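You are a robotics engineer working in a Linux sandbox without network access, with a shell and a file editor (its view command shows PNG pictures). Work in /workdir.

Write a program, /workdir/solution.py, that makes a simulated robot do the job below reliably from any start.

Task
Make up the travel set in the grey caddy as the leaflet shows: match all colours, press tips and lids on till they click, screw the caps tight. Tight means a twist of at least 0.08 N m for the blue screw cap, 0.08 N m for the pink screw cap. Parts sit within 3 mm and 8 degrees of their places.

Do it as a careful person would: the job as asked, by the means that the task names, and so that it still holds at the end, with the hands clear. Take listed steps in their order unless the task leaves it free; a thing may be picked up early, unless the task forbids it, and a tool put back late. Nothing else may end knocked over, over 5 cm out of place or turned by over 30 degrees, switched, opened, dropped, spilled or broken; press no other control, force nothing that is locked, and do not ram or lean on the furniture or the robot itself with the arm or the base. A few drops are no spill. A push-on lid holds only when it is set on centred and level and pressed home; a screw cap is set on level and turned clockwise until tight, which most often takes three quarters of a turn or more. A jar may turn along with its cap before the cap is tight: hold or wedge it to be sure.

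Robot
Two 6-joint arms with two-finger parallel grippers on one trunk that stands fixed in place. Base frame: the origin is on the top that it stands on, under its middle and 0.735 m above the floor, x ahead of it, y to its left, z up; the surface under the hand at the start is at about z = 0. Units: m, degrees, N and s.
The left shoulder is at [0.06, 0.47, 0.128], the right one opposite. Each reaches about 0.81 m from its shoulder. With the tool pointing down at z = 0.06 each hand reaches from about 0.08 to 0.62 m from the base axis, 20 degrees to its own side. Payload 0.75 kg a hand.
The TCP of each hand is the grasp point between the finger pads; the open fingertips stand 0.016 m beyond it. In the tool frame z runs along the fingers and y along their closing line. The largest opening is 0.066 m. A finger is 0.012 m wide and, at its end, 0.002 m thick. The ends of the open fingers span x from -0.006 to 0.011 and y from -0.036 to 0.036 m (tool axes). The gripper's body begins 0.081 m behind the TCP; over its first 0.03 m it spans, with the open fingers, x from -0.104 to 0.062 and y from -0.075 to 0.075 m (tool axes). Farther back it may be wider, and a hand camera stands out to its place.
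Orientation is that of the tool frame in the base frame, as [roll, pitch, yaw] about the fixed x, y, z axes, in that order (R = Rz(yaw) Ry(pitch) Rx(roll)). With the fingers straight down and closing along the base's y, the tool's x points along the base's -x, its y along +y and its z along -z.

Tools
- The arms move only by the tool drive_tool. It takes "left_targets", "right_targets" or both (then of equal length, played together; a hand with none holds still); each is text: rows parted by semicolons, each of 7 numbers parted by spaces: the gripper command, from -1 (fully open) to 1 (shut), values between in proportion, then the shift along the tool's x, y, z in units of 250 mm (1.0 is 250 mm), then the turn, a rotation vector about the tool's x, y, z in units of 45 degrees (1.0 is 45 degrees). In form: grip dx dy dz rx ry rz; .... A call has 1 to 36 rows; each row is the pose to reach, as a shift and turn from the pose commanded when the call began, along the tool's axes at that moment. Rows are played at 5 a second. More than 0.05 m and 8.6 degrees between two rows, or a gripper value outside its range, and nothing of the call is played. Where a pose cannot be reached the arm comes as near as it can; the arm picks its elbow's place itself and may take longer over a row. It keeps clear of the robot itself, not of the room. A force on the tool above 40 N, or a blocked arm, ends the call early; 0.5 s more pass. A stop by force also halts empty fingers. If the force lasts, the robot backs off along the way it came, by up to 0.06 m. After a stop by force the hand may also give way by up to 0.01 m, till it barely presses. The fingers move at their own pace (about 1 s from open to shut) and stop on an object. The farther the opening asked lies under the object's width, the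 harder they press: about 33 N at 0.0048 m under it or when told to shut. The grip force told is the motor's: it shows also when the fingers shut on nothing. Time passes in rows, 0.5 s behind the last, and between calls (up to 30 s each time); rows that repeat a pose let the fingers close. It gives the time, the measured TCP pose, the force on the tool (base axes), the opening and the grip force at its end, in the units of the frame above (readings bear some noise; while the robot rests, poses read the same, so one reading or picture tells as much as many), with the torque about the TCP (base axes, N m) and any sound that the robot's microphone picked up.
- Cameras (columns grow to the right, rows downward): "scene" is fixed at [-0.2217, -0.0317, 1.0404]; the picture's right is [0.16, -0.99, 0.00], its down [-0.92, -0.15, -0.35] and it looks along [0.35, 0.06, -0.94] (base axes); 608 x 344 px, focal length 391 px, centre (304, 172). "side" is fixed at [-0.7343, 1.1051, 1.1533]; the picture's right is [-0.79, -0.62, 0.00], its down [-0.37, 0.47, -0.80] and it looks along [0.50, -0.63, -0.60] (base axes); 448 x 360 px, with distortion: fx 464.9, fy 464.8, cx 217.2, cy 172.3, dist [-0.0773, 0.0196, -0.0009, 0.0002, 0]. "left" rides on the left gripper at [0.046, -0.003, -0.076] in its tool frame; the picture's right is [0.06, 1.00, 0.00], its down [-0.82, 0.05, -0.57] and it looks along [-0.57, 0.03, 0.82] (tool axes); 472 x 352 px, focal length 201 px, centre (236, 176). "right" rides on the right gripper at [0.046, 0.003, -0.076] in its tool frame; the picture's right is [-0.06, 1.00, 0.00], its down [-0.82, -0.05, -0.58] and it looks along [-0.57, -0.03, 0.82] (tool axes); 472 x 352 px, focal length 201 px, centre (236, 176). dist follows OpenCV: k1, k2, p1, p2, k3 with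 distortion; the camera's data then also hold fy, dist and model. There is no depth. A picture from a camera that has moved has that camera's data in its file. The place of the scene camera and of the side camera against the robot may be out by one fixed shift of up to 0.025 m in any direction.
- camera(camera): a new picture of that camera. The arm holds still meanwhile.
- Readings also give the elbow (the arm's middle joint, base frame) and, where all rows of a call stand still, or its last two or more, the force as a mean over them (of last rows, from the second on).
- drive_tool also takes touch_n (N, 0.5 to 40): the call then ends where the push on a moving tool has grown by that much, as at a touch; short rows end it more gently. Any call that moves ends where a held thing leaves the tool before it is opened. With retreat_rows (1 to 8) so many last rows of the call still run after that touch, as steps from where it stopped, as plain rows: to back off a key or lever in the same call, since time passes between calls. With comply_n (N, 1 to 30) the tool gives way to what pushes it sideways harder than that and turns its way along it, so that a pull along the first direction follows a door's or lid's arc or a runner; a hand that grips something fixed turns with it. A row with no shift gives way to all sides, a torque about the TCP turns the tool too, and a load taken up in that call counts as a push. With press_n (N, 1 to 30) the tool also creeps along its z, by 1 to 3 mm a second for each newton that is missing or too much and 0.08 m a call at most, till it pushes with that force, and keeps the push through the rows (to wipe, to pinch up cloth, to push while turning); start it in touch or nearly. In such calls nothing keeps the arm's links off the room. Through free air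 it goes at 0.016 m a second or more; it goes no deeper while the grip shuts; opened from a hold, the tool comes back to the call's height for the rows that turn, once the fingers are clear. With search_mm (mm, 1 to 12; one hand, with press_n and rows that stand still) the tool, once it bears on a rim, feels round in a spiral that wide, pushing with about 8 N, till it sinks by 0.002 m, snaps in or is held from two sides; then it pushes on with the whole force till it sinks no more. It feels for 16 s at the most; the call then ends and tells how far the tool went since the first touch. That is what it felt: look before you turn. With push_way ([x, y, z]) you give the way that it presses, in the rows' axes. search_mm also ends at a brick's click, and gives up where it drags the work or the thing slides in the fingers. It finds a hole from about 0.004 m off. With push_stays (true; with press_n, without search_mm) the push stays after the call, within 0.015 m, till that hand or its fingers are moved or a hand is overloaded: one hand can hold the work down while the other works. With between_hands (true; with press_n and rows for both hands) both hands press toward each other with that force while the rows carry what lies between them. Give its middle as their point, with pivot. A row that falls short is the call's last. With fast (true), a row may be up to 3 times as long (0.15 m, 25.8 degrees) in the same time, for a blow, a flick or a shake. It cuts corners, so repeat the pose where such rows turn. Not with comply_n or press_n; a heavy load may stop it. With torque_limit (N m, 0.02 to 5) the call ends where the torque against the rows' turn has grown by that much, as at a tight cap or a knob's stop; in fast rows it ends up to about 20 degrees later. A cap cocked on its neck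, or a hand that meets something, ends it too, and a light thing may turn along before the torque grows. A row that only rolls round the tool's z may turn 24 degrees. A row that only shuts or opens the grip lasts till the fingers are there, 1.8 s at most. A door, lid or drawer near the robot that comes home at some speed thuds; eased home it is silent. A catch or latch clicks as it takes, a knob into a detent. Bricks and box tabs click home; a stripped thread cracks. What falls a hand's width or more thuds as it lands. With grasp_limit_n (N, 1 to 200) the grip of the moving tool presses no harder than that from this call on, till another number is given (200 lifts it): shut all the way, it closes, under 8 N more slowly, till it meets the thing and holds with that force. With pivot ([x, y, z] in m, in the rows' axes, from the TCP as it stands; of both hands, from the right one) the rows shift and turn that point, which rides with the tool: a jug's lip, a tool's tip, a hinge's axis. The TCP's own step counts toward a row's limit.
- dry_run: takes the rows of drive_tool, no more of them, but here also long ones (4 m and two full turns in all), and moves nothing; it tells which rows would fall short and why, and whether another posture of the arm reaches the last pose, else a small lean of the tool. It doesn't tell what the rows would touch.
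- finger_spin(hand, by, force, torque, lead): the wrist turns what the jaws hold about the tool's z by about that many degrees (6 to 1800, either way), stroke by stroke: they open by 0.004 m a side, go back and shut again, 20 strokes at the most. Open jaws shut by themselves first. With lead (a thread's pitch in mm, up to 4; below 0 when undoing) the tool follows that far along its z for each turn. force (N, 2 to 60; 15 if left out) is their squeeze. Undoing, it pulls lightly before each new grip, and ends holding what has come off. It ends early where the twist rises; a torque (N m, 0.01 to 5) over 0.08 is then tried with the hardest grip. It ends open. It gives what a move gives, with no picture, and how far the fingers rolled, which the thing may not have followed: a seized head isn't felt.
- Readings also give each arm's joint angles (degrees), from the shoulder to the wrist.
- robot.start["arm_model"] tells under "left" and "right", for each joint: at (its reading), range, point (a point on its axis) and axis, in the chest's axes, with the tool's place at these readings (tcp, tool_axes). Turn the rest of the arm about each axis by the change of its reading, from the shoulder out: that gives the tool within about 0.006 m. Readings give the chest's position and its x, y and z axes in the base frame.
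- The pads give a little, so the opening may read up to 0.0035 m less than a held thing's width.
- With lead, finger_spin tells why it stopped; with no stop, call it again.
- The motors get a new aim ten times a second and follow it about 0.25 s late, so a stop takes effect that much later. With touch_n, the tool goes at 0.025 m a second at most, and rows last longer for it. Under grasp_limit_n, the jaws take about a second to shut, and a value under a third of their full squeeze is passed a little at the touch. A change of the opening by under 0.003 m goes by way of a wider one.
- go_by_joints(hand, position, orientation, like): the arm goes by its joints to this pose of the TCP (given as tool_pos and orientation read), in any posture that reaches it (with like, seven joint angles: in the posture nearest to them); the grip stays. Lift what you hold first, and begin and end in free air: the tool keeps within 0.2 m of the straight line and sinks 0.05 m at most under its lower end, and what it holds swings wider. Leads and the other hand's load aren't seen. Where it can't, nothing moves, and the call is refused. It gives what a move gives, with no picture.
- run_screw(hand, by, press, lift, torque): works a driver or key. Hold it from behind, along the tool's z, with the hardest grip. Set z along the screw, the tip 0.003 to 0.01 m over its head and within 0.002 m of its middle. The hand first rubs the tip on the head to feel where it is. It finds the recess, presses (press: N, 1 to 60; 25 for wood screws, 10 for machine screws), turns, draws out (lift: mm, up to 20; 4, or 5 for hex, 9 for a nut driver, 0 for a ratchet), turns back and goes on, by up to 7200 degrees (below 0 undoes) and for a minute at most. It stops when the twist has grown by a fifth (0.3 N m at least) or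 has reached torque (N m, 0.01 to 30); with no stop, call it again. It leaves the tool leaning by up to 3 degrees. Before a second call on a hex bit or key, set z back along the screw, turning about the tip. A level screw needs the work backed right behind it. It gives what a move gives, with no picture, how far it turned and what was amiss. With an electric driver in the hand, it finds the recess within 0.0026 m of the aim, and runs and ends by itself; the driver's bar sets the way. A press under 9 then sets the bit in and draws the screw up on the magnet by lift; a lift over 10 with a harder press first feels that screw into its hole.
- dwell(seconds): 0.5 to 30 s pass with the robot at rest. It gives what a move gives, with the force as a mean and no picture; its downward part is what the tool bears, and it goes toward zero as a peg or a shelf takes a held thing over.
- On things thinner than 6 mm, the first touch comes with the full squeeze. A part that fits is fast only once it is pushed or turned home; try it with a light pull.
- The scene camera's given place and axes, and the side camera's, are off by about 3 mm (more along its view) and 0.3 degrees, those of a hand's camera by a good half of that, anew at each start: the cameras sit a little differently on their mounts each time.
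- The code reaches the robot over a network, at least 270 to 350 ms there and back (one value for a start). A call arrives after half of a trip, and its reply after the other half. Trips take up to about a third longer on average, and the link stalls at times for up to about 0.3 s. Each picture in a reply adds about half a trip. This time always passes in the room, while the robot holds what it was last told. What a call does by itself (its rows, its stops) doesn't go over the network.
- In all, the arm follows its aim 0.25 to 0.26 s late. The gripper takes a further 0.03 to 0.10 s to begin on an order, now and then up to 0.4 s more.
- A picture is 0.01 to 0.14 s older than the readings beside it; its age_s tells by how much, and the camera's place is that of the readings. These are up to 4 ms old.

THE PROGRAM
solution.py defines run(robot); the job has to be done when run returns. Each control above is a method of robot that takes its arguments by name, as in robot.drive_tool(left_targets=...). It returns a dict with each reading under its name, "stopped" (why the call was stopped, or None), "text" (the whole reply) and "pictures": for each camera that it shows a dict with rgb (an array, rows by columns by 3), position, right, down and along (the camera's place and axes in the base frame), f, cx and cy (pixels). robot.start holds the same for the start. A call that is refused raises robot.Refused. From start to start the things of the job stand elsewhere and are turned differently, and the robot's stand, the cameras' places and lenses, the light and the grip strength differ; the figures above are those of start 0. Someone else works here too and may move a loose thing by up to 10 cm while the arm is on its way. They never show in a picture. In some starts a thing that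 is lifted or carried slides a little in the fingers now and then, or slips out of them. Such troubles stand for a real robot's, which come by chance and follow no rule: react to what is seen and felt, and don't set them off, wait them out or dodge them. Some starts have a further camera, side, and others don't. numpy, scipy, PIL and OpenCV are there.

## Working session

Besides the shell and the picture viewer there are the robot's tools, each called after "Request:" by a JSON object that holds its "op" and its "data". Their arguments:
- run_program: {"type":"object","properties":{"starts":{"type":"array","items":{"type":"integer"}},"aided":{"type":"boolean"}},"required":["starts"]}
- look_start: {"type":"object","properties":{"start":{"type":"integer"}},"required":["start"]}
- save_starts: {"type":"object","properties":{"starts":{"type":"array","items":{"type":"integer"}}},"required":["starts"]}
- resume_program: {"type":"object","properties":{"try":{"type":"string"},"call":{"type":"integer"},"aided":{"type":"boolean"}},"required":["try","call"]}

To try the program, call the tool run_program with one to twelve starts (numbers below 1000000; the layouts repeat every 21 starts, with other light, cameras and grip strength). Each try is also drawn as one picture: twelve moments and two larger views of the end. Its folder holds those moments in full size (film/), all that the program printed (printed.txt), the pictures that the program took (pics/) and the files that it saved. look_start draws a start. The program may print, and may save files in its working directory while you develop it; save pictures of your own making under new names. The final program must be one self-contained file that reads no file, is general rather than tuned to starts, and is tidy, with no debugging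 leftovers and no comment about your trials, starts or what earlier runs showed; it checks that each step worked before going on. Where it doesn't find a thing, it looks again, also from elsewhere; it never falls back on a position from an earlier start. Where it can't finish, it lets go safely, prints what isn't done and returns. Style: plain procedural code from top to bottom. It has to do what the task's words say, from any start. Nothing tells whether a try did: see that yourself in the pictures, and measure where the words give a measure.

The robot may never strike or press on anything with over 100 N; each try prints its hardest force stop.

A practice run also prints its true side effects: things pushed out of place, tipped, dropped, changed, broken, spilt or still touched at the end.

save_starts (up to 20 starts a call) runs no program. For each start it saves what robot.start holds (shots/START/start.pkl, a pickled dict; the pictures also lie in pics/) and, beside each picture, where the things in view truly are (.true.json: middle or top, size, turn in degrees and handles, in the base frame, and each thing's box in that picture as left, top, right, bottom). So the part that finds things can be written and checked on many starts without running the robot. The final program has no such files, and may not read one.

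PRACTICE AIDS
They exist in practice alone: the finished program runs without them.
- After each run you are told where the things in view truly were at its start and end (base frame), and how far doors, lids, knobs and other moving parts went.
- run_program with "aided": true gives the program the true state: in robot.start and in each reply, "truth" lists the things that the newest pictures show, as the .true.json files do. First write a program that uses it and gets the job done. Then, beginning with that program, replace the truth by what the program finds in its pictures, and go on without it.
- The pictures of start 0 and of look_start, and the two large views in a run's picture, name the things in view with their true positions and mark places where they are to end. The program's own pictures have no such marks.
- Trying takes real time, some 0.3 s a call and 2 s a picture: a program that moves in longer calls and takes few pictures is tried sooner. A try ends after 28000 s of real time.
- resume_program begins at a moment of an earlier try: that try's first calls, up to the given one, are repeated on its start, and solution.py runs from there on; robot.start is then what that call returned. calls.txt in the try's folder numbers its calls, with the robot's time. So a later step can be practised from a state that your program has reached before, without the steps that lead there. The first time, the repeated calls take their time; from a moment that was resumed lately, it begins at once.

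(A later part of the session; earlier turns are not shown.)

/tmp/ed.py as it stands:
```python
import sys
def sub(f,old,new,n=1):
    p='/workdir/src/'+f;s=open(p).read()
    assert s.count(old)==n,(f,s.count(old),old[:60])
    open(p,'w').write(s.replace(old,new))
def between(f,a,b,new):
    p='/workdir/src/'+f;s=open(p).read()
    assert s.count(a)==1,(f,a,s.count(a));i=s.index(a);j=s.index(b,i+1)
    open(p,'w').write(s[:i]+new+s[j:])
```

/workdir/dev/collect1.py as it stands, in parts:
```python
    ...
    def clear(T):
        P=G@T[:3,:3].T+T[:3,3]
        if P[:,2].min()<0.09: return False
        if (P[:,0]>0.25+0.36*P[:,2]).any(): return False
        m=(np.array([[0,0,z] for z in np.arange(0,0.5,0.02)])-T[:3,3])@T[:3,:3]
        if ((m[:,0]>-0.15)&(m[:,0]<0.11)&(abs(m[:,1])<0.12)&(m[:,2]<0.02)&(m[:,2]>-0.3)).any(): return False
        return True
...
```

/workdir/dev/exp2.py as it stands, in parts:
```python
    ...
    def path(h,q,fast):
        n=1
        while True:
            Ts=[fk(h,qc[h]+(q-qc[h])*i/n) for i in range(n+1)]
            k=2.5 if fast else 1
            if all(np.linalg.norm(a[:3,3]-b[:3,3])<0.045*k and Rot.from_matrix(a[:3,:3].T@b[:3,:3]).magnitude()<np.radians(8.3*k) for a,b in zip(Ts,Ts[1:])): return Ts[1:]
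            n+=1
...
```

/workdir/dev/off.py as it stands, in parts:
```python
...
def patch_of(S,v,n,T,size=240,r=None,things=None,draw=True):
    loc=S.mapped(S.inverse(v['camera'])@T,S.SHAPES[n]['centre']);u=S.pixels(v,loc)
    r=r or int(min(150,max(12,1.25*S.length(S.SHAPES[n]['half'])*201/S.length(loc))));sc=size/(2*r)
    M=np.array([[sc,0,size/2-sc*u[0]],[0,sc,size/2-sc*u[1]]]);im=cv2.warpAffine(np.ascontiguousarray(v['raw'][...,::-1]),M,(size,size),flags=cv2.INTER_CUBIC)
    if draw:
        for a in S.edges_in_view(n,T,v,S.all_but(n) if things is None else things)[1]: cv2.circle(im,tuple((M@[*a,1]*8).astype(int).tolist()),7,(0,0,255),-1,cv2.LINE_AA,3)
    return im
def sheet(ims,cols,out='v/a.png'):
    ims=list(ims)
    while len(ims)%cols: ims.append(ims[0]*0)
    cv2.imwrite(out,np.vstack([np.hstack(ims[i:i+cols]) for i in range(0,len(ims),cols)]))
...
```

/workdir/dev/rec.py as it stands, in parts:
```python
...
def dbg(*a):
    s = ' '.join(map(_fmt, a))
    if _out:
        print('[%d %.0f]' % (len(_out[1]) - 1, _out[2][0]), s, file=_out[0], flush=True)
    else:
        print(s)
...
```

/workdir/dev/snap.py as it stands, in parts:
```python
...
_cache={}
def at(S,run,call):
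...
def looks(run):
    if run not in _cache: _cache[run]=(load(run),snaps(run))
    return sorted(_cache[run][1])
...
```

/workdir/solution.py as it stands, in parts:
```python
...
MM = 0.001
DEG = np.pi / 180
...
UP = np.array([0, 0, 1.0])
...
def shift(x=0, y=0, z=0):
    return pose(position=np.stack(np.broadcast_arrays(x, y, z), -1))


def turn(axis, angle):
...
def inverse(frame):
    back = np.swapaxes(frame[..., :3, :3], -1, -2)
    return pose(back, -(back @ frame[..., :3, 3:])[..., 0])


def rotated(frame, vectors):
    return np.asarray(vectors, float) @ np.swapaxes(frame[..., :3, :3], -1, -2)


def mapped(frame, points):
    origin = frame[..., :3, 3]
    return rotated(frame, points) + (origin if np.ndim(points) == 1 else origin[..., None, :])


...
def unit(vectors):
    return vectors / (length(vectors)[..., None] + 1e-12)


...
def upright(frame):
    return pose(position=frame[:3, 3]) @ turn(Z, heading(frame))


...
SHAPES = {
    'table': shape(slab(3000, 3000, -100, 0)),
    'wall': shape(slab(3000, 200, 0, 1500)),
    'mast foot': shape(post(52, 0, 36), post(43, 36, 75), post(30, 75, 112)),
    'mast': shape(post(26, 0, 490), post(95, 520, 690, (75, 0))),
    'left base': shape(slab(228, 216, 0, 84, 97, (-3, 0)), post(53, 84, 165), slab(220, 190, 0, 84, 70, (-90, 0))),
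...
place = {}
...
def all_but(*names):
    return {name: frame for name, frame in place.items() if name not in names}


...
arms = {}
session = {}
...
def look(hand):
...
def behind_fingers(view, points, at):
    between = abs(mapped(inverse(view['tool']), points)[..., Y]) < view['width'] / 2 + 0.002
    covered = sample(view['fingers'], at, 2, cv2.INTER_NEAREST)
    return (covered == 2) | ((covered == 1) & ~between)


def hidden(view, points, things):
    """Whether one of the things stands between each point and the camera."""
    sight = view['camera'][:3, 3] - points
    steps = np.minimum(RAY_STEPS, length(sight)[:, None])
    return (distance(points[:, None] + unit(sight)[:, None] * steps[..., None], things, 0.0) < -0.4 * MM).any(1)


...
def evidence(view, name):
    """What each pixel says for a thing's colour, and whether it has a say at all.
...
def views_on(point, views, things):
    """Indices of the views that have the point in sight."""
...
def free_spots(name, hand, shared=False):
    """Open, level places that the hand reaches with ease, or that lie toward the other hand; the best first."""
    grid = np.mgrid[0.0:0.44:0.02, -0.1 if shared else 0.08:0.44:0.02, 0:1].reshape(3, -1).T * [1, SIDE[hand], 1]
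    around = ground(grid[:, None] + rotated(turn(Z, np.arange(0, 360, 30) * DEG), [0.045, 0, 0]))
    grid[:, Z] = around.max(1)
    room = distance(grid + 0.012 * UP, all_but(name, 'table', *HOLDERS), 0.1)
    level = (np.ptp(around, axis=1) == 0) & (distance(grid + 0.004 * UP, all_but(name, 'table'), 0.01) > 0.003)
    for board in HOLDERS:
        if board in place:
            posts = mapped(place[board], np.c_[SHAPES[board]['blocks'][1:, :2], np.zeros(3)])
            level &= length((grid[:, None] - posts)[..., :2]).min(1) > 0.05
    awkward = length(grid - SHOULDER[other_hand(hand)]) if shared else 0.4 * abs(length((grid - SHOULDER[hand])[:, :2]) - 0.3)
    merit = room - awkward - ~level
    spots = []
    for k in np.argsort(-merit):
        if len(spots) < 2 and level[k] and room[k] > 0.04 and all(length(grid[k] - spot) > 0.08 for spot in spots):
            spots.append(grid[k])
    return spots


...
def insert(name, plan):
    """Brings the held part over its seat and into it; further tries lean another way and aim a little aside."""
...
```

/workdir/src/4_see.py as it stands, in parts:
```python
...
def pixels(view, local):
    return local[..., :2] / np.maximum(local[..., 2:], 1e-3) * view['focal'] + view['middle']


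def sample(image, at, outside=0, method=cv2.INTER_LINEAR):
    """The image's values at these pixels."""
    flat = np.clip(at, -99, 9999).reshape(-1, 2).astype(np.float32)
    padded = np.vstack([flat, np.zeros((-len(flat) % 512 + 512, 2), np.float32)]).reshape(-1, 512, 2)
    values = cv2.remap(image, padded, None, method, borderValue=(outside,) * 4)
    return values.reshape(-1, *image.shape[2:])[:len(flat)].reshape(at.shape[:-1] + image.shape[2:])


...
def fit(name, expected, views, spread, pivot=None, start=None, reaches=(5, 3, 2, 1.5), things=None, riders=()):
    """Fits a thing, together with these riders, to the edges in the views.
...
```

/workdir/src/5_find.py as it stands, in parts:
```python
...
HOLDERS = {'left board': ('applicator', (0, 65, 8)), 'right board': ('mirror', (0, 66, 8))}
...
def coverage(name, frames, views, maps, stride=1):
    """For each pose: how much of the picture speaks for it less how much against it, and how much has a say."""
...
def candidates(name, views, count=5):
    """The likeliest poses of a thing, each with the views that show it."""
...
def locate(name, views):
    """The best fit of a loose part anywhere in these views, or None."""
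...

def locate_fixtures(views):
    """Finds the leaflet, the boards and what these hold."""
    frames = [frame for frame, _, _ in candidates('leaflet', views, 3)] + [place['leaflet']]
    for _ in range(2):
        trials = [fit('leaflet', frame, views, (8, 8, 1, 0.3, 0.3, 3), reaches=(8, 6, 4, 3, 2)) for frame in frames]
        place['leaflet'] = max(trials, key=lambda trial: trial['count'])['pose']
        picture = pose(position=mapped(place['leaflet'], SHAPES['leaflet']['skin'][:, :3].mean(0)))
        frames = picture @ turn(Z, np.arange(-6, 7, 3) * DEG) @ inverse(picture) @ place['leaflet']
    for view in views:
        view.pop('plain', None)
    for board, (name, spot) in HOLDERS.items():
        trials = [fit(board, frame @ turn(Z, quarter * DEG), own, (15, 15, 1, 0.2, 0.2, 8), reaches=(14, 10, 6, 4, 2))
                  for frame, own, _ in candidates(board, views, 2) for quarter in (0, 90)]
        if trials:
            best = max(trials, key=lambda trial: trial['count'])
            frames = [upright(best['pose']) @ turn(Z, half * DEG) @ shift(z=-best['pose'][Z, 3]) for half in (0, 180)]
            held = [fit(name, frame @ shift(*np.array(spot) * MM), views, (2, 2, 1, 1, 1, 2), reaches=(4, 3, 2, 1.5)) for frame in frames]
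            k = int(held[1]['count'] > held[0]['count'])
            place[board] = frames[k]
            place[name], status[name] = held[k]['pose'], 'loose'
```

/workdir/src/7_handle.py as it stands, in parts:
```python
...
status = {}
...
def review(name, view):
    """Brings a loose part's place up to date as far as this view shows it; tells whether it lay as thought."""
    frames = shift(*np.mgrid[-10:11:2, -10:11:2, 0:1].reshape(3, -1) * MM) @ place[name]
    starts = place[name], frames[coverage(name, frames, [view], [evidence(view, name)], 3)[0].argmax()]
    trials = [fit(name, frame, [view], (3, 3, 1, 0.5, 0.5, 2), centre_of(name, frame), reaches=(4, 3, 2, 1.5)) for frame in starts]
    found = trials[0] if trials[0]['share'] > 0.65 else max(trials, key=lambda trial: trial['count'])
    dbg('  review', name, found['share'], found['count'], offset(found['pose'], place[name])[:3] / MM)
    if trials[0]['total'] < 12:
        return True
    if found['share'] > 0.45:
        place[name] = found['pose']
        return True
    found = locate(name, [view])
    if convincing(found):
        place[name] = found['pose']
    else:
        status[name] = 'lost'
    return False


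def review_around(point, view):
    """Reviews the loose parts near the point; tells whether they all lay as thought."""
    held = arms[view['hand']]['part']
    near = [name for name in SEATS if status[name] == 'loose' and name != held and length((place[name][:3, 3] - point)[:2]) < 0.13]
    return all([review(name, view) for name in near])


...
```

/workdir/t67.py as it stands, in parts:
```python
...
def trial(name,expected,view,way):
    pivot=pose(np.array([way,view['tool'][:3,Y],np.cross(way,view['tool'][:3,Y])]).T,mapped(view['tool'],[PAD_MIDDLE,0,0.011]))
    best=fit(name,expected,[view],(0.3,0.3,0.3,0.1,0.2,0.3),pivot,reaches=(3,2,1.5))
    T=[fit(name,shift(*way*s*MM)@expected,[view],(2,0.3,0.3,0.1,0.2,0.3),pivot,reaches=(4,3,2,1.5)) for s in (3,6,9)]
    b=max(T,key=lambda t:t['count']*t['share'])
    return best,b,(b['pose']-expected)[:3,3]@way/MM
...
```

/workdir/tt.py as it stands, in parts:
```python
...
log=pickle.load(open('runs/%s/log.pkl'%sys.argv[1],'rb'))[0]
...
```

```bash
cd /workdir; grep "applicator" runs/026_start100/dbg.txt | grep -v "held\|in seat" | cut -c1-170 | awk 'NR<14 || /TROUBLE|PLAN|==/' | head -40;  grep -H "review mirror\|review applicator" runs/02[2369]*/dbg.txt | awk '{s=$5; gsub(/[][]/,""); d=sqrt($7*$7+$8*$8); if ($6>=12*s && (s<0.45||d>6)) print}' | sed 's/runs.//; s/.dbg.txt//' | head -50
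```

```text
[50 95]   review applicator 0.66 33.27 [-0.3 0.8 0.4]
[64 113]   review applicator 0.95 46.69 [0.1 -0.1 0.3]
[98 159]   review applicator 0.84 35.84 [-0.5 0.1 -0.5]
[101 164]   review applicator 0.90 48.32 [0.9 -1.4 1.0]
[107 172]   review applicator 0.44 7.59 [0.6 -2.1 -0.2]
[675 1064] ==  applicator lost
[678 1068]   hunt applicator [211.1 174.1 38.1] ([211.2 176.0 37.3] 0.75 0.46 26.21 1)
[681 1073]   hunt applicator [211.1 174.1 38.1] ([211.1 175.1 38.1] 0.80 0.03 74.03 2)
[685 1080]   hunt applicator [211.1 174.1 38.1] ([211.0 174.6 38.7] 0.79 0.04 102.28 3)
[688 1084]   hunt applicator [180.0 255.0 0.0] None
[691 1089]   hunt applicator [180.0 85.0 0.0] ([211.2 174.8 38.8] 0.76 0.09 168.28 5)
[694 1094]   hunt applicator [360.0 255.0 0.0] ([211.3 174.7 39.0] 0.74 0.08 187.90 6)
[697 1100]   hunt applicator [360.0 85.0 0.0] ([211.3 174.7 39.0] 0.74 0.08 187.90 6)
[740 1183] TROUBLE applicator the applicator is not to be seen
[740 1183] ==  applicator lost
[815 1316] TROUBLE applicator the applicator is not to be seen
[815 1316] ==  applicator lost
[822 1328] ==  applicator loose
[822 1328] PLAN applicator cost=0.12 hand=left slant=0.21 spin=0.26 opening=0.03 release=0.02 turn=0.26 (0 36 6 12) from [210.7 174.1 37.9] 0.11
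022_start12:80 131   review applicator 0.00 0.00 0.0 0.0 0.0
022_start13:342 528   review applicator 0.00 0.00 0.0 0.0 0.0
022_start13:347 534   review applicator 0.00 0.00 0.0 0.0 0.0
022_start13:357 547   review applicator 0.00 0.00 0.0 0.0 0.0
022_start13:423 680   review applicator 0.98 57.38 -3.9 5.3 1.9
022_start13:426 685   review applicator 0.00 0.00 0.0 0.0 0.0
022_start13:562 975   review applicator 0.00 0.00 0.0 0.0 0.0
022_start8:82 131   review applicator 0.00 0.00 0.0 0.0 -0.0
022_start8:382 617   review mirror 0.00 0.00 0.0 0.0 0.0
023_start10:148 241   review applicator 0.00 0.00 0.0 0.0 0.0
023_start13:94 159   review applicator 0.00 0.00 0.0 0.0 0.0
023_start13:99 170   review applicator 0.00 0.00 0.0 0.0 0.0
023_start13:127 214   review applicator 0.00 0.00 0.0 0.0 0.0
023_start13:256 455   review mirror 0.00 0.00 0.0 0.0 0.0
023_start14:109 179   review applicator 0.00 0.00 0.0 0.0 0.0
023_start14:406 640   review mirror 0.00 0.00 0.0 0.0 0.0
023_start15:257 405   review applicator 0.00 0.00 0.0 0.0 0.0
023_start16:78 128   review applicator 0.00 0.00 0.0 0.0 0.0
023_start16:382 587   review mirror 0.00 0.00 0.0 0.0 0.0
023_start5:107 180   review applicator 0.00 0.00 0.0 0.0 0.0
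023_start5:163 272   review applicator 0.00 0.00 0.0 0.0 0.0
023_start5:364 590   review mirror 0.00 0.00 0.0 0.0 -0.0
023_start8:82 132   review applicator 0.00 0.00 0.0 0.0 0.0
023_start8:285 439   review applicator 0.00 0.00 0.0 0.0 0.0
026_start100:107 172   review applicator 0.44 7.59 0.6 -2.1 -0.2
026_start100:581 935   review mirror 0.00 0.00 0.0 0.0 0.0
026_start101:107 190   review applicator 0.00 0.00 0.0 0.0 -0.0
026_start102:302 494   review applicator 0.00 0.00 0.0 0.0 0.0
026_start103:137 228   review applicator 0.00 0.00 0.0 0.0 0.0
026_start103:297 492   review mirror 0.00 0.00 0.0 0.0 0.0
026_start105:427 673   review mirror 0.00 0.00 0.0 0.0 0.0
026_start106:111 186   review applicator 0.00 0.00 0.0 0.0 0.0
026_start106:233 365   review applicator 0.00 0.00 0.0 0.0 0.0
026_start106:236 369   review applicator 0.00 0.00 0.0 0.0 0.0
026_start106:245 381   review applicator 0.00 0.00 0.0 0.0 0.0
026_start106:248 385   review applicator 0.00 0.00 0.0 0.0 0.0
026_start106:257 397   review applicator 0.00 0.00 0.0 0.0 0.0
026_start106:260 401   review applicator 0.00 0.00 0.0 0.0 0.0
026_start107:348 556   review mirror 0.00 0.00 0.0 0.0 0.0
026_start110:113 196   review applicator 0.00 0.00 0.0 0.0 0.0
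026_start110:202 339   review applicator 0.00 0.00 0.0 0.0 0.0
026_start110:400 654   review mirror 0.00 0.00 0.0 0.0 0.0
026_start111:132 214   review applicator 0.00 0.00 0.0 0.0 0.0
026_start111:280 433   review applicator 0.00 0.00 0.0 0.0 0.0
026_start20:114 190   review applicator 0.00 0.00 0.0 0.0 -0.0
026_start20:174 278   review applicator 0.00 0.00 0.0 0.0 0.0
026_start20:277 430   review applicator 0.00 0.00 0.0 0.0 0.0
026_start20:362 562   review mirror 0.00 0.00 0.0 0.0 0.0
029_start48:114 174   review applicator 0.00 0.00 0.0 0.0 0.0
029_start51:111 198   review mirror 0.55 44.06 -16.0 -10.1 1.8
```

```bash
cd /workdir; export OMP_NUM_THREADS=1 OPENBLAS_NUM_THREADS=1; sed -n 6,12p src/4_see.py; sed -n 35,106p src/4_see.py; cat > t101.py <<'E'
import sys;sys.path.insert(0,'dev')
from snap import *
import solution as S
from solution import *
S.dbg=lambda *a:0
name=sys.argv[1];ims=[]
for a in sys.argv[2:]:
    run,c=a.split(':');v=at(S,run,int(c))
    im=patch_of(S,v,name,S.place[name],250,draw=0);cv2.putText(im,a[-7:],(4,16),0,0.5,(0,255,255),2);ims.append(im)
    sk=mapped(S.place[name],SHAPES[name]['skin'][:,:3]);px=sample(v['rgb'],pixels(v,mapped(inverse(v['camera']),sk)))
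    print(a,np.median(px,0),np.median(sample(v['hsv'],pixels(v,mapped(inverse(v['camera']),sk))),0) if 'hsv' in v else '',S.arms[v['hand']]['balance'])
    e=evidence(v,name)[...,0];v['rgb']=np.dstack([np.clip(128+127*e,0,255)]*3).astype(v['rgb'].dtype);ims.append(patch_of(S,v,name,S.place[name],250,draw=1))
sheet(ims,6)
E
python t101.py applicator 026_start100:678 026_start100:681 026_start100:685 026_start100:691 026_start100:107 026_start100:822
```

```text
FINGER_OUTLINE = np.array([(-1.2, 0, 15.5), (7.2, 0, 15.5), (7.2, 2, 15.5), (25.5, 19, -36), (32, 90, -49), (-13, 90, -62),
                           (-13, 8, -64), (-24, 7.5, -56), (-25, 6.7, -51)]) * MM
# Hue (degrees), its tolerance, and the least and greatest saturation of each colour.
TINTS = {'blue': (213, 22, 0.3, 1.2), 'pink': (329, 38, 0.17, 1.2), 'green': (143, 34, 0.2, 1.2),
         'yellow': (53, 11, 0.52, 1.2), 'wood': (36, 16, 0.18, 0.62)}
RAY_STEPS = np.r_[1:10, np.geomspace(10.5, 260, 24)] * MM

def prepare(view):
    """Works out all that follows from the picture and the present calibration."""
    arm = arms[view['hand']]
    view['camera'] = camera_of(view)
    view['tool'] = tool_pose(view['hand'], view['q'])
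    view['rgb'] = np.minimum(view['raw'] * arm['balance'], 255).astype(np.float32)
    fingers = np.zeros(view['rgb'].shape[:2], np.uint8)
    for side in (1, -1):
        outline = (FINGER_OUTLINE + [0, view['width'] / 2, 0]) * [1, side, 1]
        cv2.fillPoly(fingers, [np.round(pixels(view, mapped(inverse(arm['mount']), outline))).astype(np.int32)], 1)
    rim = cv2.dilate(fingers, np.ones((19, 19), np.uint8)) * (view['raw'].max(2) < 70)
    view['fingers'] = cv2.dilate(np.maximum(cv2.erode(fingers, np.ones((3, 3), np.uint8)), rim), np.ones((3, 3), np.uint8))
    view['tones'] = {}
    return view


def joints_in_picture(view):
    """The joint readings at the moment of the picture; the arm may have crept since its last reply."""
    arm = arms[view['hand']]
    if 'camera shift' not in arm:
        return view['q']
    return backward(view['hand'], inverse(arm['camera shift']) @ view['given'] @ inverse(arm['given mount']))


def look(hand):
    picture = listen(session['robot'].camera(camera=hand))['pictures'][hand]
    arm = arms[hand]
    view = {'hand': hand, 'q': arm['q'], 'given': camera_pose(picture), 'width': arm['width'], 'raw': picture['rgb'],
            'focal': picture['f'], 'middle': np.array([picture['cx'], picture['cy']]) - 0.5}
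    view['q'] = arm['q'] = joints_in_picture(view)
    if arm['part']:
        place[arm['part']] = tool_pose(hand) @ arm['hold']
    return prepare(view)


def learn_mount(hand, views):
    """A picture gives its camera's place as tool pose, mount and one fixed shift; this finds the last two."""
    views = [view for view in views if view['hand'] == hand]
    tools, cameras = forward(hand, np.array([view['q'] for view in views])), np.array([view['given'] for view in views])
    matrix = np.vstack([np.c_[tool[:3, :3], np.eye(3)] for tool in tools] + [np.c_[np.zeros((3, 3)), 0.1 * np.eye(3)]])
    values = np.linalg.lstsq(matrix, np.r_[(cameras - tools)[:, :3, 3].ravel(), 0, 0, 0], rcond=None)[0]
    mount = pose(Rotation.from_matrix((inverse(tools) @ cameras)[:, :3, :3]).mean().as_matrix(), values[:3])
    arms[hand].update({'mount': mount, 'given mount': mount, 'camera shift': shift(*values[3:])})
    for view in views:
        view['q'] = joints_in_picture(view)


def tone(view, colour):
    """For each pixel: up to 1 where it has this colour, down to -1 where it has not."""
    if colour not in view['tones']:
        smooth = cv2.GaussianBlur(view['rgb'], (0, 0), 0.6)
        hue, saturation, value = cv2.split(cv2.cvtColor(smooth, cv2.COLOR_RGB2HSV))
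        if colour in TINTS:
            middle, spread, least, most = TINTS[colour]
            terms = [(spread - abs((hue - middle + 180) % 360 - 180)) / 5, (saturation - least) / 0.06,
                     (most - saturation) / 0.06, (value - 35) / 15]
        else:
            grey = (view['fingers'] == 0) & (saturation < 0.15) & (value > 80)
            grey = (grey & (value > 0.75 * np.median(np.r_[value[grey], 190]))).astype(np.float32)
            warm = np.log(value + 10) + 1.5 * (smooth[..., 0] - smooth[..., 2]) / (value + 10) * (colour == 'white')
            small = [cv2.GaussianBlur(image[::4, ::4], (0, 0), 8) for image in (grey * warm + 0.0053, grey + 0.001)]
            lighter = warm - cv2.resize(small[0] / small[1], value.shape[::-1])
            terms = {'white': [np.maximum((lighter - 0.1) / 0.15, np.minimum((value - 245) / 10, 0.1)), (0.17 - saturation) / 0.04],
                     'dark': [(-0.45 - lighter) / 0.12, (0.45 - saturation) / 0.1]}.get(colour)
        if colour == 'glass':
            # The mirror may show any tone, but has a sharp outline all round.
            sharp = (cv2.morphologyEx(warm, cv2.MORPH_GRADIENT, np.ones((3, 3))) > 0.11) & (view['fingers'] == 0)
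            inside = binary_fill_holes(cv2.dilate(sharp.astype(np.uint8), np.ones((3, 3)))) & (tone(view, 'wood') < 0)
            terms = [1.3 * cv2.dilate(cv2.erode(inside.astype(np.uint8), np.ones((15, 15))), np.ones((11, 11))) - 0.3]
        view['tones'][colour] = np.clip(np.min(terms, 0), -1, 1).astype(np.float32)
    return view['tones'][colour]

026_start100:678 [217.39 178.2   74.75]  [1.15 1.09 1.  ]
026_start100:681 [216.24 181.13  83.26]  [1.15 1.09 1.  ]
026_start100:685 [236.96 198.55  90.84]  [1.13 1.06 1.  ]
026_start100:691 [205.78 169.23  62.58]  [1.13 1.06 1.  ]
026_start100:107 [117.8  96.9  52.7]  [1.13 1.06 1.  ]
026_start100:822 [241.46 202.24  85.25]  [1.13 1.06 1.  ]
```

View /workdir/v/a.png

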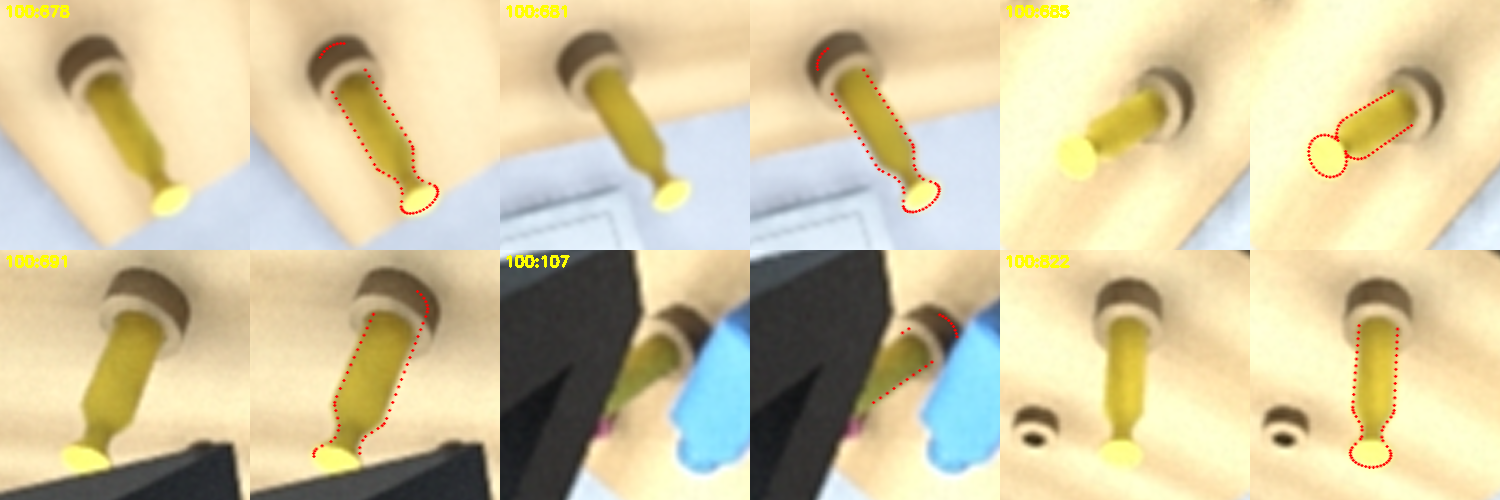

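```bash
cd /workdir; export OMP_NUM_THREADS=1 OPENBLAS_NUM_THREADS=1; cat > t102.py <<'E'
import sys,os;sys.path.insert(0,'dev')
from snap import *
import snap
import solution as S
from solution import *
S.dbg=lambda *a:0
for run in sys.argv[1:]:
    if not os.path.exists('runs/%s/snap.pkl'%run): continue
    cs=looks(run);late=[c for c in cs if c>48][0];at(S,run,late);P=dict(S.place);A={h:dict(a) for h,a in S.arms.items()};log=snap._cache[run][0]
    acc={}
    for c in [c for c in cs if c<=48]:
        h=log[c][1]['camera'];q=snap._cache[run][1][c][2][h]
        S.arms[h].update(q=q['q'],width=q['width']);r=log[c][2]
        class R: camera=staticmethod(lambda camera:r)
        S.session['robot']=R;v=S.look(h);hsv=cv2.cvtColor(cv2.GaussianBlur(v['rgb'],(0,0),0.6),cv2.COLOR_RGB2HSV)
        for n in ('applicator','left board','blue cap','pink cap','green lid','case'):
            if n not in P: continue
            sk=SHAPES[n]['skin'];pts=mapped(P[n],sk[:,:3]);nr=rotated(P[n],unit(sk[:,3:]));to=unit(v['camera'][:3,3]-pts)
            loc=mapped(inverse(v['camera']),pts);px=pixels(v,loc)
            ok=((nr*to).sum(1)>0.6)&(loc[:,2]>0.03)&~behind_fingers(v,pts,px)
            if ok.any(): ok[ok]=~hidden(v,pts[ok],all_but(n))
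            if ok.any(): acc.setdefault(n,[]).append(sample(hsv,px[ok],0,cv2.INTER_NEAREST))
    print(run[:3],run[9:].ljust(3),' | '.join('%s %3.0f-%3.0f %.2f-%.2f'%(n[:4],*np.percentile(np.vstack(a)[:,0],(25,75)),*np.percentile(np.vstack(a)[:,1],(25,90 if 'board' in n else 75))) for n,a in sorted(acc.items()) if n!='case'),flush=True)
    snap._cache.clear()
E
(python t102.py $(cd runs; ls -d 026* 029*) > /tmp/o1 2>&1 &  python t102.py $(cd runs; ls -d 022* 023*) > /tmp/o2 2>&1; wait); cat /tmp/o1 /tmp/o2; sed -n 79,86p src/5_find.py
```

```text
026 100 appl  44- 50 0.43-0.72 | blue 201-215 0.31-0.55 | gree 137-144 0.37-0.55 | left  36- 60 0.23-0.38 | pink 304-351 0.20-0.49
026 101 appl  43- 46 0.64-0.76 | blue 214-216 0.46-0.59 | gree 129-138 0.39-0.49 | left  35- 36 0.36-0.42 | pink 339-341 0.33-0.45
026 102 appl  43- 46 0.66-0.76 | blue 212-215 0.53-0.61 | gree 138-140 0.41-0.53 | left  34- 36 0.36-0.41 | pink 343-353 0.39-0.51
026 103 appl  43- 46 0.65-0.77 | blue 211-215 0.43-0.61 | gree 122-136 0.39-0.49 | left  35- 36 0.37-0.43 | pink 335-344 0.41-0.47
026 105 appl  39- 48 0.51-0.68 | blue 208-216 0.48-0.59 | gree 122-141 0.28-0.48 | left  34- 36 0.35-0.40 | pink 332-337 0.33-0.43
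026 106 appl  46- 49 0.60-0.72 | blue 208-215 0.45-0.55 | gree 140-142 0.44-0.51 | left  34- 36 0.34-0.40 | pink 321-345 0.26-0.48
026 107 appl  45- 47 0.65-0.76 | blue 208-213 0.36-0.52 | gree 139-142 0.43-0.51 | left  34- 36 0.35-0.41 | pink 334-353 0.32-0.50
026 108 appl  40- 47 0.58-0.75 | blue 214-216 0.43-0.59 | gree 124-139 0.35-0.52 | left  35- 36 0.36-0.42 | pink 343-353 0.41-0.50
026 109 appl  40- 47 0.62-0.76 | blue 212-216 0.50-0.61 | gree 133-141 0.47-0.54 | left  35- 36 0.37-0.43 | pink 342-354 0.40-0.52
026 110 appl  43- 46 0.63-0.75 | blue 210-213 0.51-0.62 | gree 138-140 0.39-0.51 | left  35- 36 0.36-0.41 | pink 339-349 0.40-0.50
026 111 appl  45- 47 0.62-0.74 | blue 211-214 0.43-0.55 | gree 118-137 0.34-0.51 | left  35- 36 0.38-0.43 | pink 343-352 0.45-0.51
026 20  appl  41- 46 0.62-0.75 | blue 211-215 0.38-0.47 | gree 128-138 0.41-0.51 | left  35- 36 0.36-0.41 | pink 325-347 0.29-0.49
029 43  appl  45- 48 0.61-0.73 | blue 210-214 0.45-0.56 | gree 139-140 0.44-0.51 | left  34- 35 0.36-0.41 | pink 335-347 0.36-0.49
029 45  appl  40- 48 0.53-0.73 | blue 212-215 0.48-0.59 | gree 122-140 0.33-0.52 | left  34- 37 0.34-0.40 | pink 337-352 0.32-0.50
029 48  appl  43- 46 0.60-0.74 | blue 212-215 0.41-0.55 | gree 122-138 0.34-0.51 | left  34- 35 0.37-0.42 | pink 342-353 0.43-0.51
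029 51  appl  44- 47 0.63-0.76 | blue 214-217 0.51-0.57 | gree 135-138 0.42-0.51 | left  35- 36 0.37-0.42 | pink 336-343 0.38-0.46
022 1   appl  46- 50 0.60-0.72 | blue 207-216 0.45-0.54 | gree 138-140 0.43-0.50 | left  34- 37 0.35-0.41 | pink 330-345 0.26-0.48
022 11  appl  45- 49 0.63-0.74 | blue 210-213 0.39-0.46 | gree 137-139 0.46-0.50 | left  35- 36 0.36-0.41 | pink 332-337 0.32-0.45
022 12  appl  42- 46 0.64-0.75 | blue 214-217 0.40-0.58 | gree 141-147 0.39-0.51 | left  34- 35 0.36-0.41 | pink 340-352 0.36-0.51
022 13  appl  44- 48 0.59-0.72 | blue 210-214 0.41-0.48 | gree 136-140 0.44-0.50 | left  34- 36 0.36-0.42 | pink 332-342 0.30-0.45
022 8   appl  44- 46 0.70-0.77 | blue 212-216 0.36-0.58 | gree 128-141 0.45-0.53 | left  34- 35 0.37-0.42 | pink 330-339 0.40-0.45
022 9   appl  43- 46 0.63-0.74 | blue 214-217 0.48-0.55 | gree 134-138 0.40-0.51 | left  35- 36 0.36-0.42 | pink 337-342 0.38-0.46
023 10  appl  43- 45 0.60-0.73 | blue 210-213 0.47-0.59 | gree 138-141 0.43-0.53 | left  35- 36 0.37-0.42 | pink 336-342 0.39-0.45
023 13  appl  44- 47 0.58-0.72 | blue 210-215 0.41-0.49 | gree 136-140 0.44-0.50 | left  34- 36 0.36-0.42 | pink 332-342 0.29-0.44
023 14  appl  44- 47 0.64-0.75 | blue 213-215 0.55-0.61 | gree 132-140 0.32-0.51 | left  34- 36 0.36-0.42 | pink 333-339 0.38-0.43
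023 15  appl  44- 47 0.62-0.76 | blue 213-216 0.41-0.56 | gree 134-140 0.45-0.52 | left  35- 36 0.35-0.41 | pink 331-342 0.22-0.44
023 16  appl  44- 48 0.56-0.74 | blue 212-215 0.43-0.58 | gree 136-143 0.42-0.55 | left  34- 35 0.36-0.41 | pink 334-350 0.35-0.50
023 17  appl  43- 46 0.66-0.77 | blue 213-215 0.50-0.63 | gree 134-139 0.38-0.51 | left  35- 36 0.35-0.40 | pink 337-340 0.35-0.45
023 18  appl  43- 46 0.62-0.75 | blue 212-215 0.45-0.59 | gree 136-139 0.39-0.51 | left  35- 36 0.36-0.41 | pink 342-353 0.39-0.50
023 19  appl  44- 47 0.65-0.76 | blue 211-215 0.43-0.59 | gree 122-135 0.40-0.49 | left  35- 36 0.38-0.44 | pink 335-345 0.41-0.46
023 5   appl  44- 48 0.62-0.75 | blue 196-210 0.38-0.58 | gree 138-141 0.42-0.49 | left  34- 39 0.33-0.40 | pink 330-349 0.30-0.49
023 8   appl  44- 47 0.70-0.77 | blue 212-216 0.36-0.58 | gree 131-140 0.45-0.53 | left  34- 35 0.37-0.42 | pink 331-340 0.39-0.45
def balance_colours(views):
    for hand in HANDS:
        colours = np.vstack([view['raw'][::4, ::4][view['fingers'][::4, ::4] == 0] for view in views if view['hand'] == hand])
        plain = colours[(colours.min(1) > 100) & (colours.max(1) < 245) & (colours.min(1) > 0.72 * colours.max(1))]
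        cast = np.median(plain / plain.mean(1, keepdims=True), 0)
        arms[hand]['balance'] = cast.max() / cast
```

```bash
cd /workdir; export OMP_NUM_THREADS=1 OPENBLAS_NUM_THREADS=1; awk -F'[][ ]' '$2>=312 && $2<=343' runs/029_start45/dbg.txt | grep -v "review\|caddy \|host" | cut -c1-170; cat > /tmp/e1.py <<'E'
import sys;sys.path.insert(0,'/tmp')
from ed import *
sub('4_see.py',"'yellow': (53, 11, 0.52, 1.2)","'yellow': (51, 13, 0.5, 1.2)")
s=open('/workdir/src/5_find.py').read()
i=s.index("    for board, (name, spot) in HOLDERS.items():\n        trials")
s=s[:i]+'''    for board in HOLDERS:
        locate_holder(board, views)
'''
s=s.replace('''def locate_fixtures(views):''','''def locate_holder(board, views, least=-1):
    """Finds a board with its part in the holder, if over the least share of that part shows there; tells whether it does."""
    name, spot = HOLDERS[board]
    frames = [frame @ turn(Z, quarter * DEG) for frame, _, _ in candidates(board, views, 2) for quarter in (0, 90)]
    trials = [fit(board, frame, views, (15, 15, 1, 0.2, 0.2, 8), reaches=(14, 10, 6, 4, 2)) for frame in frames]
    trials += [fit(board, place[board], views, (5, 5, 1, 0.2, 0.2, 3), reaches=(6, 4, 2))] if board in place else []
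    if not trials:
        return False
    best = max(trials, key=lambda trial: trial['count'])
    frames = [upright(best['pose']) @ turn(Z, half * DEG) @ shift(z=-best['pose'][Z, 3]) for half in (0, 180)]
    held = [fit(name, frame @ shift(*np.array(spot) * MM), views, (2, 2, 1, 1, 1, 2), reaches=(4, 3, 2, 1.5)) for frame in frames]
    k = int(held[1]['count'] > held[0]['count'])
    dbg('  holder', name, held[k]['share'], held[k]['count'], held[k]['pose'])
    if held[k]['count'] <= least * max(held[k]['total'], 100):
        return False
    place[board], place[name], status[name] = frames[k], held[k]['pose'], 'loose'
    return True


def locate_fixtures(views):''')
open('/workdir/src/5_find.py','w').write(s)
sub('7_handle.py','''        review_around(point, view)
        found = locate(name, views)
''','''        review_around(point, view)
        if len(views) > 1 and any(part == name and locate_holder(board, views[-3:], 0.5) for board, (part, _) in HOLDERS.items()):
            return
        found = locate(name, views)
''')
sub('7_handle.py','''    starts = place[name], frames[coverage(name, frames, [view], [evidence(view, name)], 3)[0].argmax()]
''','''    starts = [place[name]] + [frames[coverage(name, frames, [view], [evidence(view, name)], 3)[0].argmax()]] * (name != 'mirror')
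''')
E
python /tmp/e1.py; ./build.sh dev/rec.py dev/aid.py; cat > t103.py <<'E'
import sys,os;sys.path.insert(0,'dev')
from snap import *
import snap
import solution as S
from solution import *
S.dbg=lambda *a:print('  ',a[1],'%.2f %.0f'%a[2:4],np.round(a[4][:3,3]/MM)) if 'holder' in a[0] else 0
board=sys.argv[1]
for a in sys.argv[2:]:
    run,cs=a.split(':');views=[]
    for c in map(int,cs.split(',')):
        views.append(at(S,run,c))
        if len(views)>1: print(run,c,end='');print('      ',locate_holder(board,views[-3:],0.5))
E
python t103.py "right board" 029_start51:586,589,594,597,600,603,606,610 ; python t103.py "left board" 026_start100:678,681,685,688,691; grep -h "hunt mirror\|hunt appl" runs/025_start4[35]/dbg.txt runs/026_start111/dbg.txt | cut -c1-120 | head -20
```

```text
[312 532]   twist -130.55 [0.1 -0.2 -0.5] 0.06 8.70 21.60
[313 534]   twist -154.52 [-0.0 0.1 -0.7] 0.08 6.10 21.60
[314 536]   twist -178.19 [0.0 0.1 -0.8] 0.04 5.00 21.60
[315 538]   twist 157.53 [0.1 -0.1 -1.1] 0.18 4.50 21.60
[316 539]   twist 134.12 [-0.2 0.1 -1.5] 0.07 8.30 21.20
[317 540]   twist 126.21 [-0.1 -0.8 -1.9] 0.27 5.50 21.20
[318 542]   twist 102.59 [-0.1 -1.6 -2.1] 0.14 9.70 21.20
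[319 544]   twist 94.69 [-1.1 -2.9 -2.6] 0.12 10.90 18.40
[320 546]    > drive_tool stopped in row 4 (right hand): the held thing left the tool; the commanded pose is now the measured one
[320 546] TROUBLE blue cap the right arm was stopped: stopped in row 4 (right hand): the held thing left the tool; the commanded pose is now the measured one
[322 548] ==  blue cap lost
[326 552]   in seat blue cap 0.61 30.51 free 36.77 [-3.9 -3.5 3.5 -14.8 18.3 1.3] [-0.3 -0.4 1.3 0.6 -0.3 0.0]
[326 552] ==  blue cap started
[326 552] SCREW blue cap right -130.88 13
[330 558]   in seat blue cap 0.57 36.85 free 54.00 [0.7 2.1 -0.2 13.9 -6.7 -0.2] [-0.2 -0.5 -0.8 0.7 -0.3 0.0]
[332 560]   in seat blue cap 0.56 36.15 free 54.19 [0.7 2.1 -0.2 13.9 -6.6 -1.1] [-0.2 -0.5 -0.8 0.7 -0.2 0.0]
[332 560]   in seat blue cap 0.61 43.47 free 50.93 [1.1 2.5 1.6 13.4 -6.3 -0.8] [-0.4 -0.6 -1.1 0.8 -0.6 -0.0]
[333 563]     trim [-0.2 -0.2 0.4] [0.0 -0.0 -0.1]
[334 563]   in seat blue cap 0.56 36.15 free 55.47 [0.7 2.1 -0.1 13.7 -6.5 -0.7] [-0.2 -0.5 -0.8 0.7 -0.2 0.0]
[334 563]   in seat blue cap 0.61 43.47 free 44.91 [1.1 2.5 1.4 13.6 -6.3 -2.2] [-0.4 -0.6 -1.1 0.8 -0.6 -0.0]
[334 563]   in seat blue cap 0.66 50.89 free 45.00 [0.7 1.9 1.0 11.3 -4.4 -4.1] [-0.4 -0.4 -0.8 0.9 -0.2 0.0]
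[334 563]     trim [0.3 -0.0 1.6] [0.2 0.2 -0.1]
[335 565]     trim [0.1 0.2 0.1] [0.2 0.0 -0.2]
[336 565]   in seat blue cap 0.56 36.15 free 55.57 [1.2 2.5 1.1 13.7 -6.6 -1.0] [-0.3 -0.6 -0.7 0.7 -0.3 0.0]
[336 565]   in seat blue cap 0.61 43.48 free 41.92 [1.1 2.5 1.5 13.7 -6.6 -1.7] [-0.4 -0.6 -1.1 0.8 -0.6 -0.0]
[336 565]   in seat blue cap 0.64 49.35 free 48.72 [-0.1 -0.1 -0.4 1.3 -1.1 -1.2] [-0.4 -0.4 -0.6 0.8 -0.3 0.0]
[337 566]   gripped 21.60
[337 566]   hold [0.1 -0.0 -0.0 -0.0 -0.0 0.2]
[338 568]   twist -130.60 [0.1 -0.0 -1.4] 0.14 3.50 21.20
[339 570]   twist -154.33 [0.0 0.2 -1.7] 0.24 9.50 21.20
[343 574]   in seat blue cap 0.64 41.85 free 53.04 [1.7 0.7 -0.1 4.6 -12.1 -1.3] [-0.3 0.1 -0.8 0.9 -0.2 -0.0]
[343 574]   tight True -0.00
[343 574] PLAN applicator cost=6.29 effort=2.53 hand=left slant=-1.05 spin=2.62 opening=0.03 release=0.02 turn=-1.05 stop=[102.5 54.5 6.0 90.0] (0 36 2 12) from [197.2 17
[343 574] SHOVE None
2490 solution.py
029_start51 589   mirror 0.93 95 [ 211. -199.    7.]
       True
029_start51 594   mirror 0.92 139 [ 210. -199.    7.]
       True
029_start51 597   mirror 0.97 152 [ 210. -198.    7.]
       True
029_start51 600   mirror 0.84 120 [ 210. -199.    7.]
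       True
029_start51 603   mirror 0.83 86 [ 207. -199.    7.]
       True
029_start51 606   mirror 0.09 16 [ 132. -248.    7.]
       False
029_start51 610   mirror 0.93 78 [ 207. -197.    7.]
       True
026_start100 681   applicator 0.79 73 [211. 175.   8.]
       True
026_start100 685   applicator 0.80 104 [211. 175.   9.]
       True
026_start100 688   applicator 0.73 90 [212. 176.   9.]
       True
026_start100 691   applicator 0.85 108 [211. 174.  10.]
       True
[79 124]   hunt mirror [341.1 -357.8 14.3] ([340.4 -361.2 1.2] 1.00 0.98 93.14 1)
[82 127]   hunt mirror [341.1 -357.8 14.3] ([340.0 -361.6 2.3] 1.00 0.99 187.09 2)
[147 224]   hunt applicator [317.5 320.3 15.8] ([318.2 320.3 3.9] 0.99 0.71 64.21 1)
[150 227]   hunt applicator [317.5 320.3 15.8] ([318.5 320.4 6.5] 0.89 0.64 109.64 2)
[77 124]   hunt mirror [358.0 -418.1 14.1] ([353.1 -422.0 2.0] 0.29 0.22 28.28 1)
[80 128]   hunt mirror [358.0 -418.1 14.1] ([360.4 -420.4 3.8] 0.96 0.56 178.70 2)
[155 245]   hunt mirror [279.7 -399.0 2.6] ([279.5 -394.2 1.1] 1.00 0.99 101.02 1)
[158 249]   hunt mirror [279.7 -399.0 2.6] ([279.7 -394.0 2.8] 0.99 0.99 188.28 2)
[308 491]   hunt mirror [280.6 -399.1 2.3] ([280.0 -397.0 1.9] 1.00 1.00 98.62 1)
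[311 495]   hunt mirror [280.6 -399.1 2.3] ([279.7 -397.1 2.6] 1.00 0.98 196.38 2)
[439 705]   hunt applicator [342.2 365.6 15.7] ([342.8 365.6 4.5] 1.00 0.76 66.67 1)
[442 708]   hunt applicator [342.2 365.6 15.7] ([343.0 365.2 7.5] 0.93 0.68 116.29 2)
[596 895]   hunt applicator [152.4 84.0 58.6] None
[599 899]   hunt applicator [152.4 84.0 58.6] None
[602 903]   hunt applicator [152.4 84.0 58.6] ([169.2 202.2 38.5] 0.70 0.80 28.14 1)
[605 908]   hunt applicator [169.2 202.2 38.5] ([169.1 202.5 38.4] 0.85 0.60 86.95 2)
```

```bash
cd /workdir; export OMP_NUM_THREADS=1 OPENBLAS_NUM_THREADS=1; awk -F'[][ ]' '$2>=236 && $2<=320' runs/029_start45/dbg.txt | grep "twist\|SCREW\|gripped" | awk '{ if ($3=="twist") printf "%s ", $(NF-2); else printf "| "}'; echo; cat > t104.py <<'E'
import sys,os;sys.path.insert(0,'dev')
from snap import *
import snap
import solution as S
from solution import *
res=[]
S.dbg=lambda *a:res.append(a[3]/max(a[3]/max(a[2],1e-6),100)) if 'holder' in a[0] else 0
for run in sys.argv[1:]:
    cs=looks(run);sn=snap._cache[run][1]
    for board,(name,spot) in HOLDERS.items():
        held=[c for c in cs if any(a['part']==name for a in sn[c][2].values())]
        if not held: continue
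        views=[];res.clear()
        for c in [c for c in cs if c>held[0]+1]:
            v=at(S,run,c)
            if S.arms[v['hand']]['part']==name: continue
            if views_on(mapped(S.place[board],np.array(spot)*MM+0.03*UP),[v],{}): 
                views.append(v)
                if len(views)>1 and len(views)%2==0: locate_holder(board,views[-3:],0.5)
            if len(res)>7: break
        print(run,name,np.round(res,2),flush=True)
    snap._cache.clear()
E
(python t104.py 025_start43 025_start45 025_start48 026_start111 > /tmp/o1 2>&1 &  python t104.py 025_start51 025_start53 025_start56 029_start43 029_start48 > /tmp/o2 2>&1; wait); cat /tmp/o1 /tmp/o2
```

```text
| | 0.08 0.08 0.04 0.04 0.04 0.06 0.07 0.08 0.08 0.06 0.02 0.03 0.11 | 0.06 0.06 0.03 0.04 0.04 0.05 0.10 0.05 0.03 0.09 0.08 0.02 0.05 | 0.06 0.08 0.04 0.18 0.07 0.27 0.14 0.12 
025_start43 applicator [0.02 0.02 0.02 0.03 0.03 0.   0.03 0.09]
025_start43 mirror [0.18 0.19 0.2  0.18 0.23 0.12 0.28 0.11]
025_start45 applicator [0.02 0.01 0.   0.   0.   0.   0.05 0.06]
025_start45 mirror [0.15 0.19 0.13 0.11 0.   0.09 0.07 0.21]
025_start48 applicator [0.03 0.   0.   0.   0.04 0.22]
025_start48 mirror [0.08 0.   0.04 0.   0.04 0.21 0.18 0.  ]
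026_start111 applicator [0.01 0.   0.  ]
026_start111 mirror [0.07 0.06 0.13]
025_start51 applicator [0.05 0.04 0.09 0.27 0.13 0.15 0.07 0.02]
025_start51 mirror [0.07 0.1  0.06 0.01 0.   0.06 0.17 0.19]
025_start53 applicator [0.   0.1  0.   0.   0.   0.   0.07 0.11]
025_start53 mirror [0.11 0.15 0.1  0.1  0.09 0.17 0.11 0.06]
025_start56 applicator [0.   0.   0.13 0.08 0.05 0.   0.   0.  ]
025_start56 mirror [0.01 0.03 0.   0.04 0.13 0.06 0.01 0.07]
029_start43 applicator [0.   0.   0.05 0.13 0.03 0.02]
029_start43 mirror []
029_start48 applicator [0.   0.01 0.12 0.   0.01 0.  ]
029_start48 mirror []
```

```bash
cd /workdir; cat > t105.py <<'E'
import glob,re,sys
for f in sorted(glob.glob('runs/02[2369]*/dbg.txt')):
    seq=None
    for l in open(f):
        w=l.split()
        if 'SCREW' in l:
            if seq: print(f[5:-8],'UNFINISHED',seq[-14:])
            seq=[]
        elif seq is not None and len(w)>3 and w[2]=='twist': seq.append(round(float(w[-3])*100))
        elif seq is not None and 'tight' in l or seq and 'TROUBLE' in l:
            early=[(i,t) for i,t in enumerate(seq[:-2]) if t>=13]
            if early or 'TROUBLE' in l or len(seq)<10: print(f[5:-8].replace('start',''),len(seq),early,seq[-7:],' '.join(w[2:])[:30])
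            else: print(seq[-2:],end=' ',file=sys.stderr)
            seq=None
E
python t105.py 2>/tmp/o1; cat /tmp/o1
```

```text
022_11 33 [(29, 18), (30, 14)] [6, 9, 7, 18, 14, 29, 29] tight True 0.00
022_9 32 [(29, 13)] [2, 6, 8, 7, 13, 37, 40] tight True None
023_10 33 [(29, 15), (30, 15)] [4, 7, 2, 15, 15, 33, 16] tight True -0.00
023_17 31 [(5, 13)] [7, 4, 10, 5, 6, 16, 24] tight True -0.00
023_17 33 [(29, 17), (30, 15)] [3, 6, 6, 17, 15, 36, 26] tight True 0.00
023_18 33 [(29, 14)] [6, 3, 7, 14, 11, 33, 24] tight True 0.00
023_8 34 [(29, 16), (30, 15), (31, 20)] [6, 3, 16, 15, 20, 10, 5] TROUBLE pink cap the left arm 
023_8 2 [] [34, 20] tight True -0.00
026_105 32 [(29, 14)] [6, 7, 5, 5, 14, 35, 35] tight True -0.00
026_107 34 [(30, 28)] [4, 5, 10, 28, 12, 21, 28] tight True -0.00
026_107 32 [(29, 13)] [7, 3, 5, 6, 13, 30, 24] tight True -0.00
026_108 34 [(29, 14), (30, 24), (31, 14)] [5, 8, 14, 24, 14, 21, 28] tight True 0.00
026_110 34 [(30, 22), (31, 13)] [8, 7, 11, 22, 13, 20, 36] tight True -0.00
026_20 32 [(29, 13)] [10, 5, 6, 2, 13, 33, 25] tight True -0.00
029_43 32 [(20, 13)] [5, 6, 7, 4, 12, 28, 18] tight True -0.00
029_45 34 [(29, 18), (31, 27)] [8, 4, 18, 7, 27, 14, 12] TROUBLE blue cap the right arm
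029_45 2 [] [14, 24] tight True -0.00
[15, 34] [15, 22] [15, 19] [29, 43] [14, 17] [20, 39] [15, 19] [15, 17] [20, 22] [16, 19] [16, 20] [15, 17] [16, 17] [18, 31] [18, 34] [17, 24] [34, 40] [22, 27] [14, 20] [16, 20] [16, 17] [17, 18] [14, 41] [15, 16] [38, 24] [17, 22] [13, 19] [17, 24] [18, 19] [14, 21] [15, 21] [15, 18] [21, 21] [21, 27] [15, 18] [20, 29] [14, 19] [20, 35] [14, 18] [14, 17] 
```

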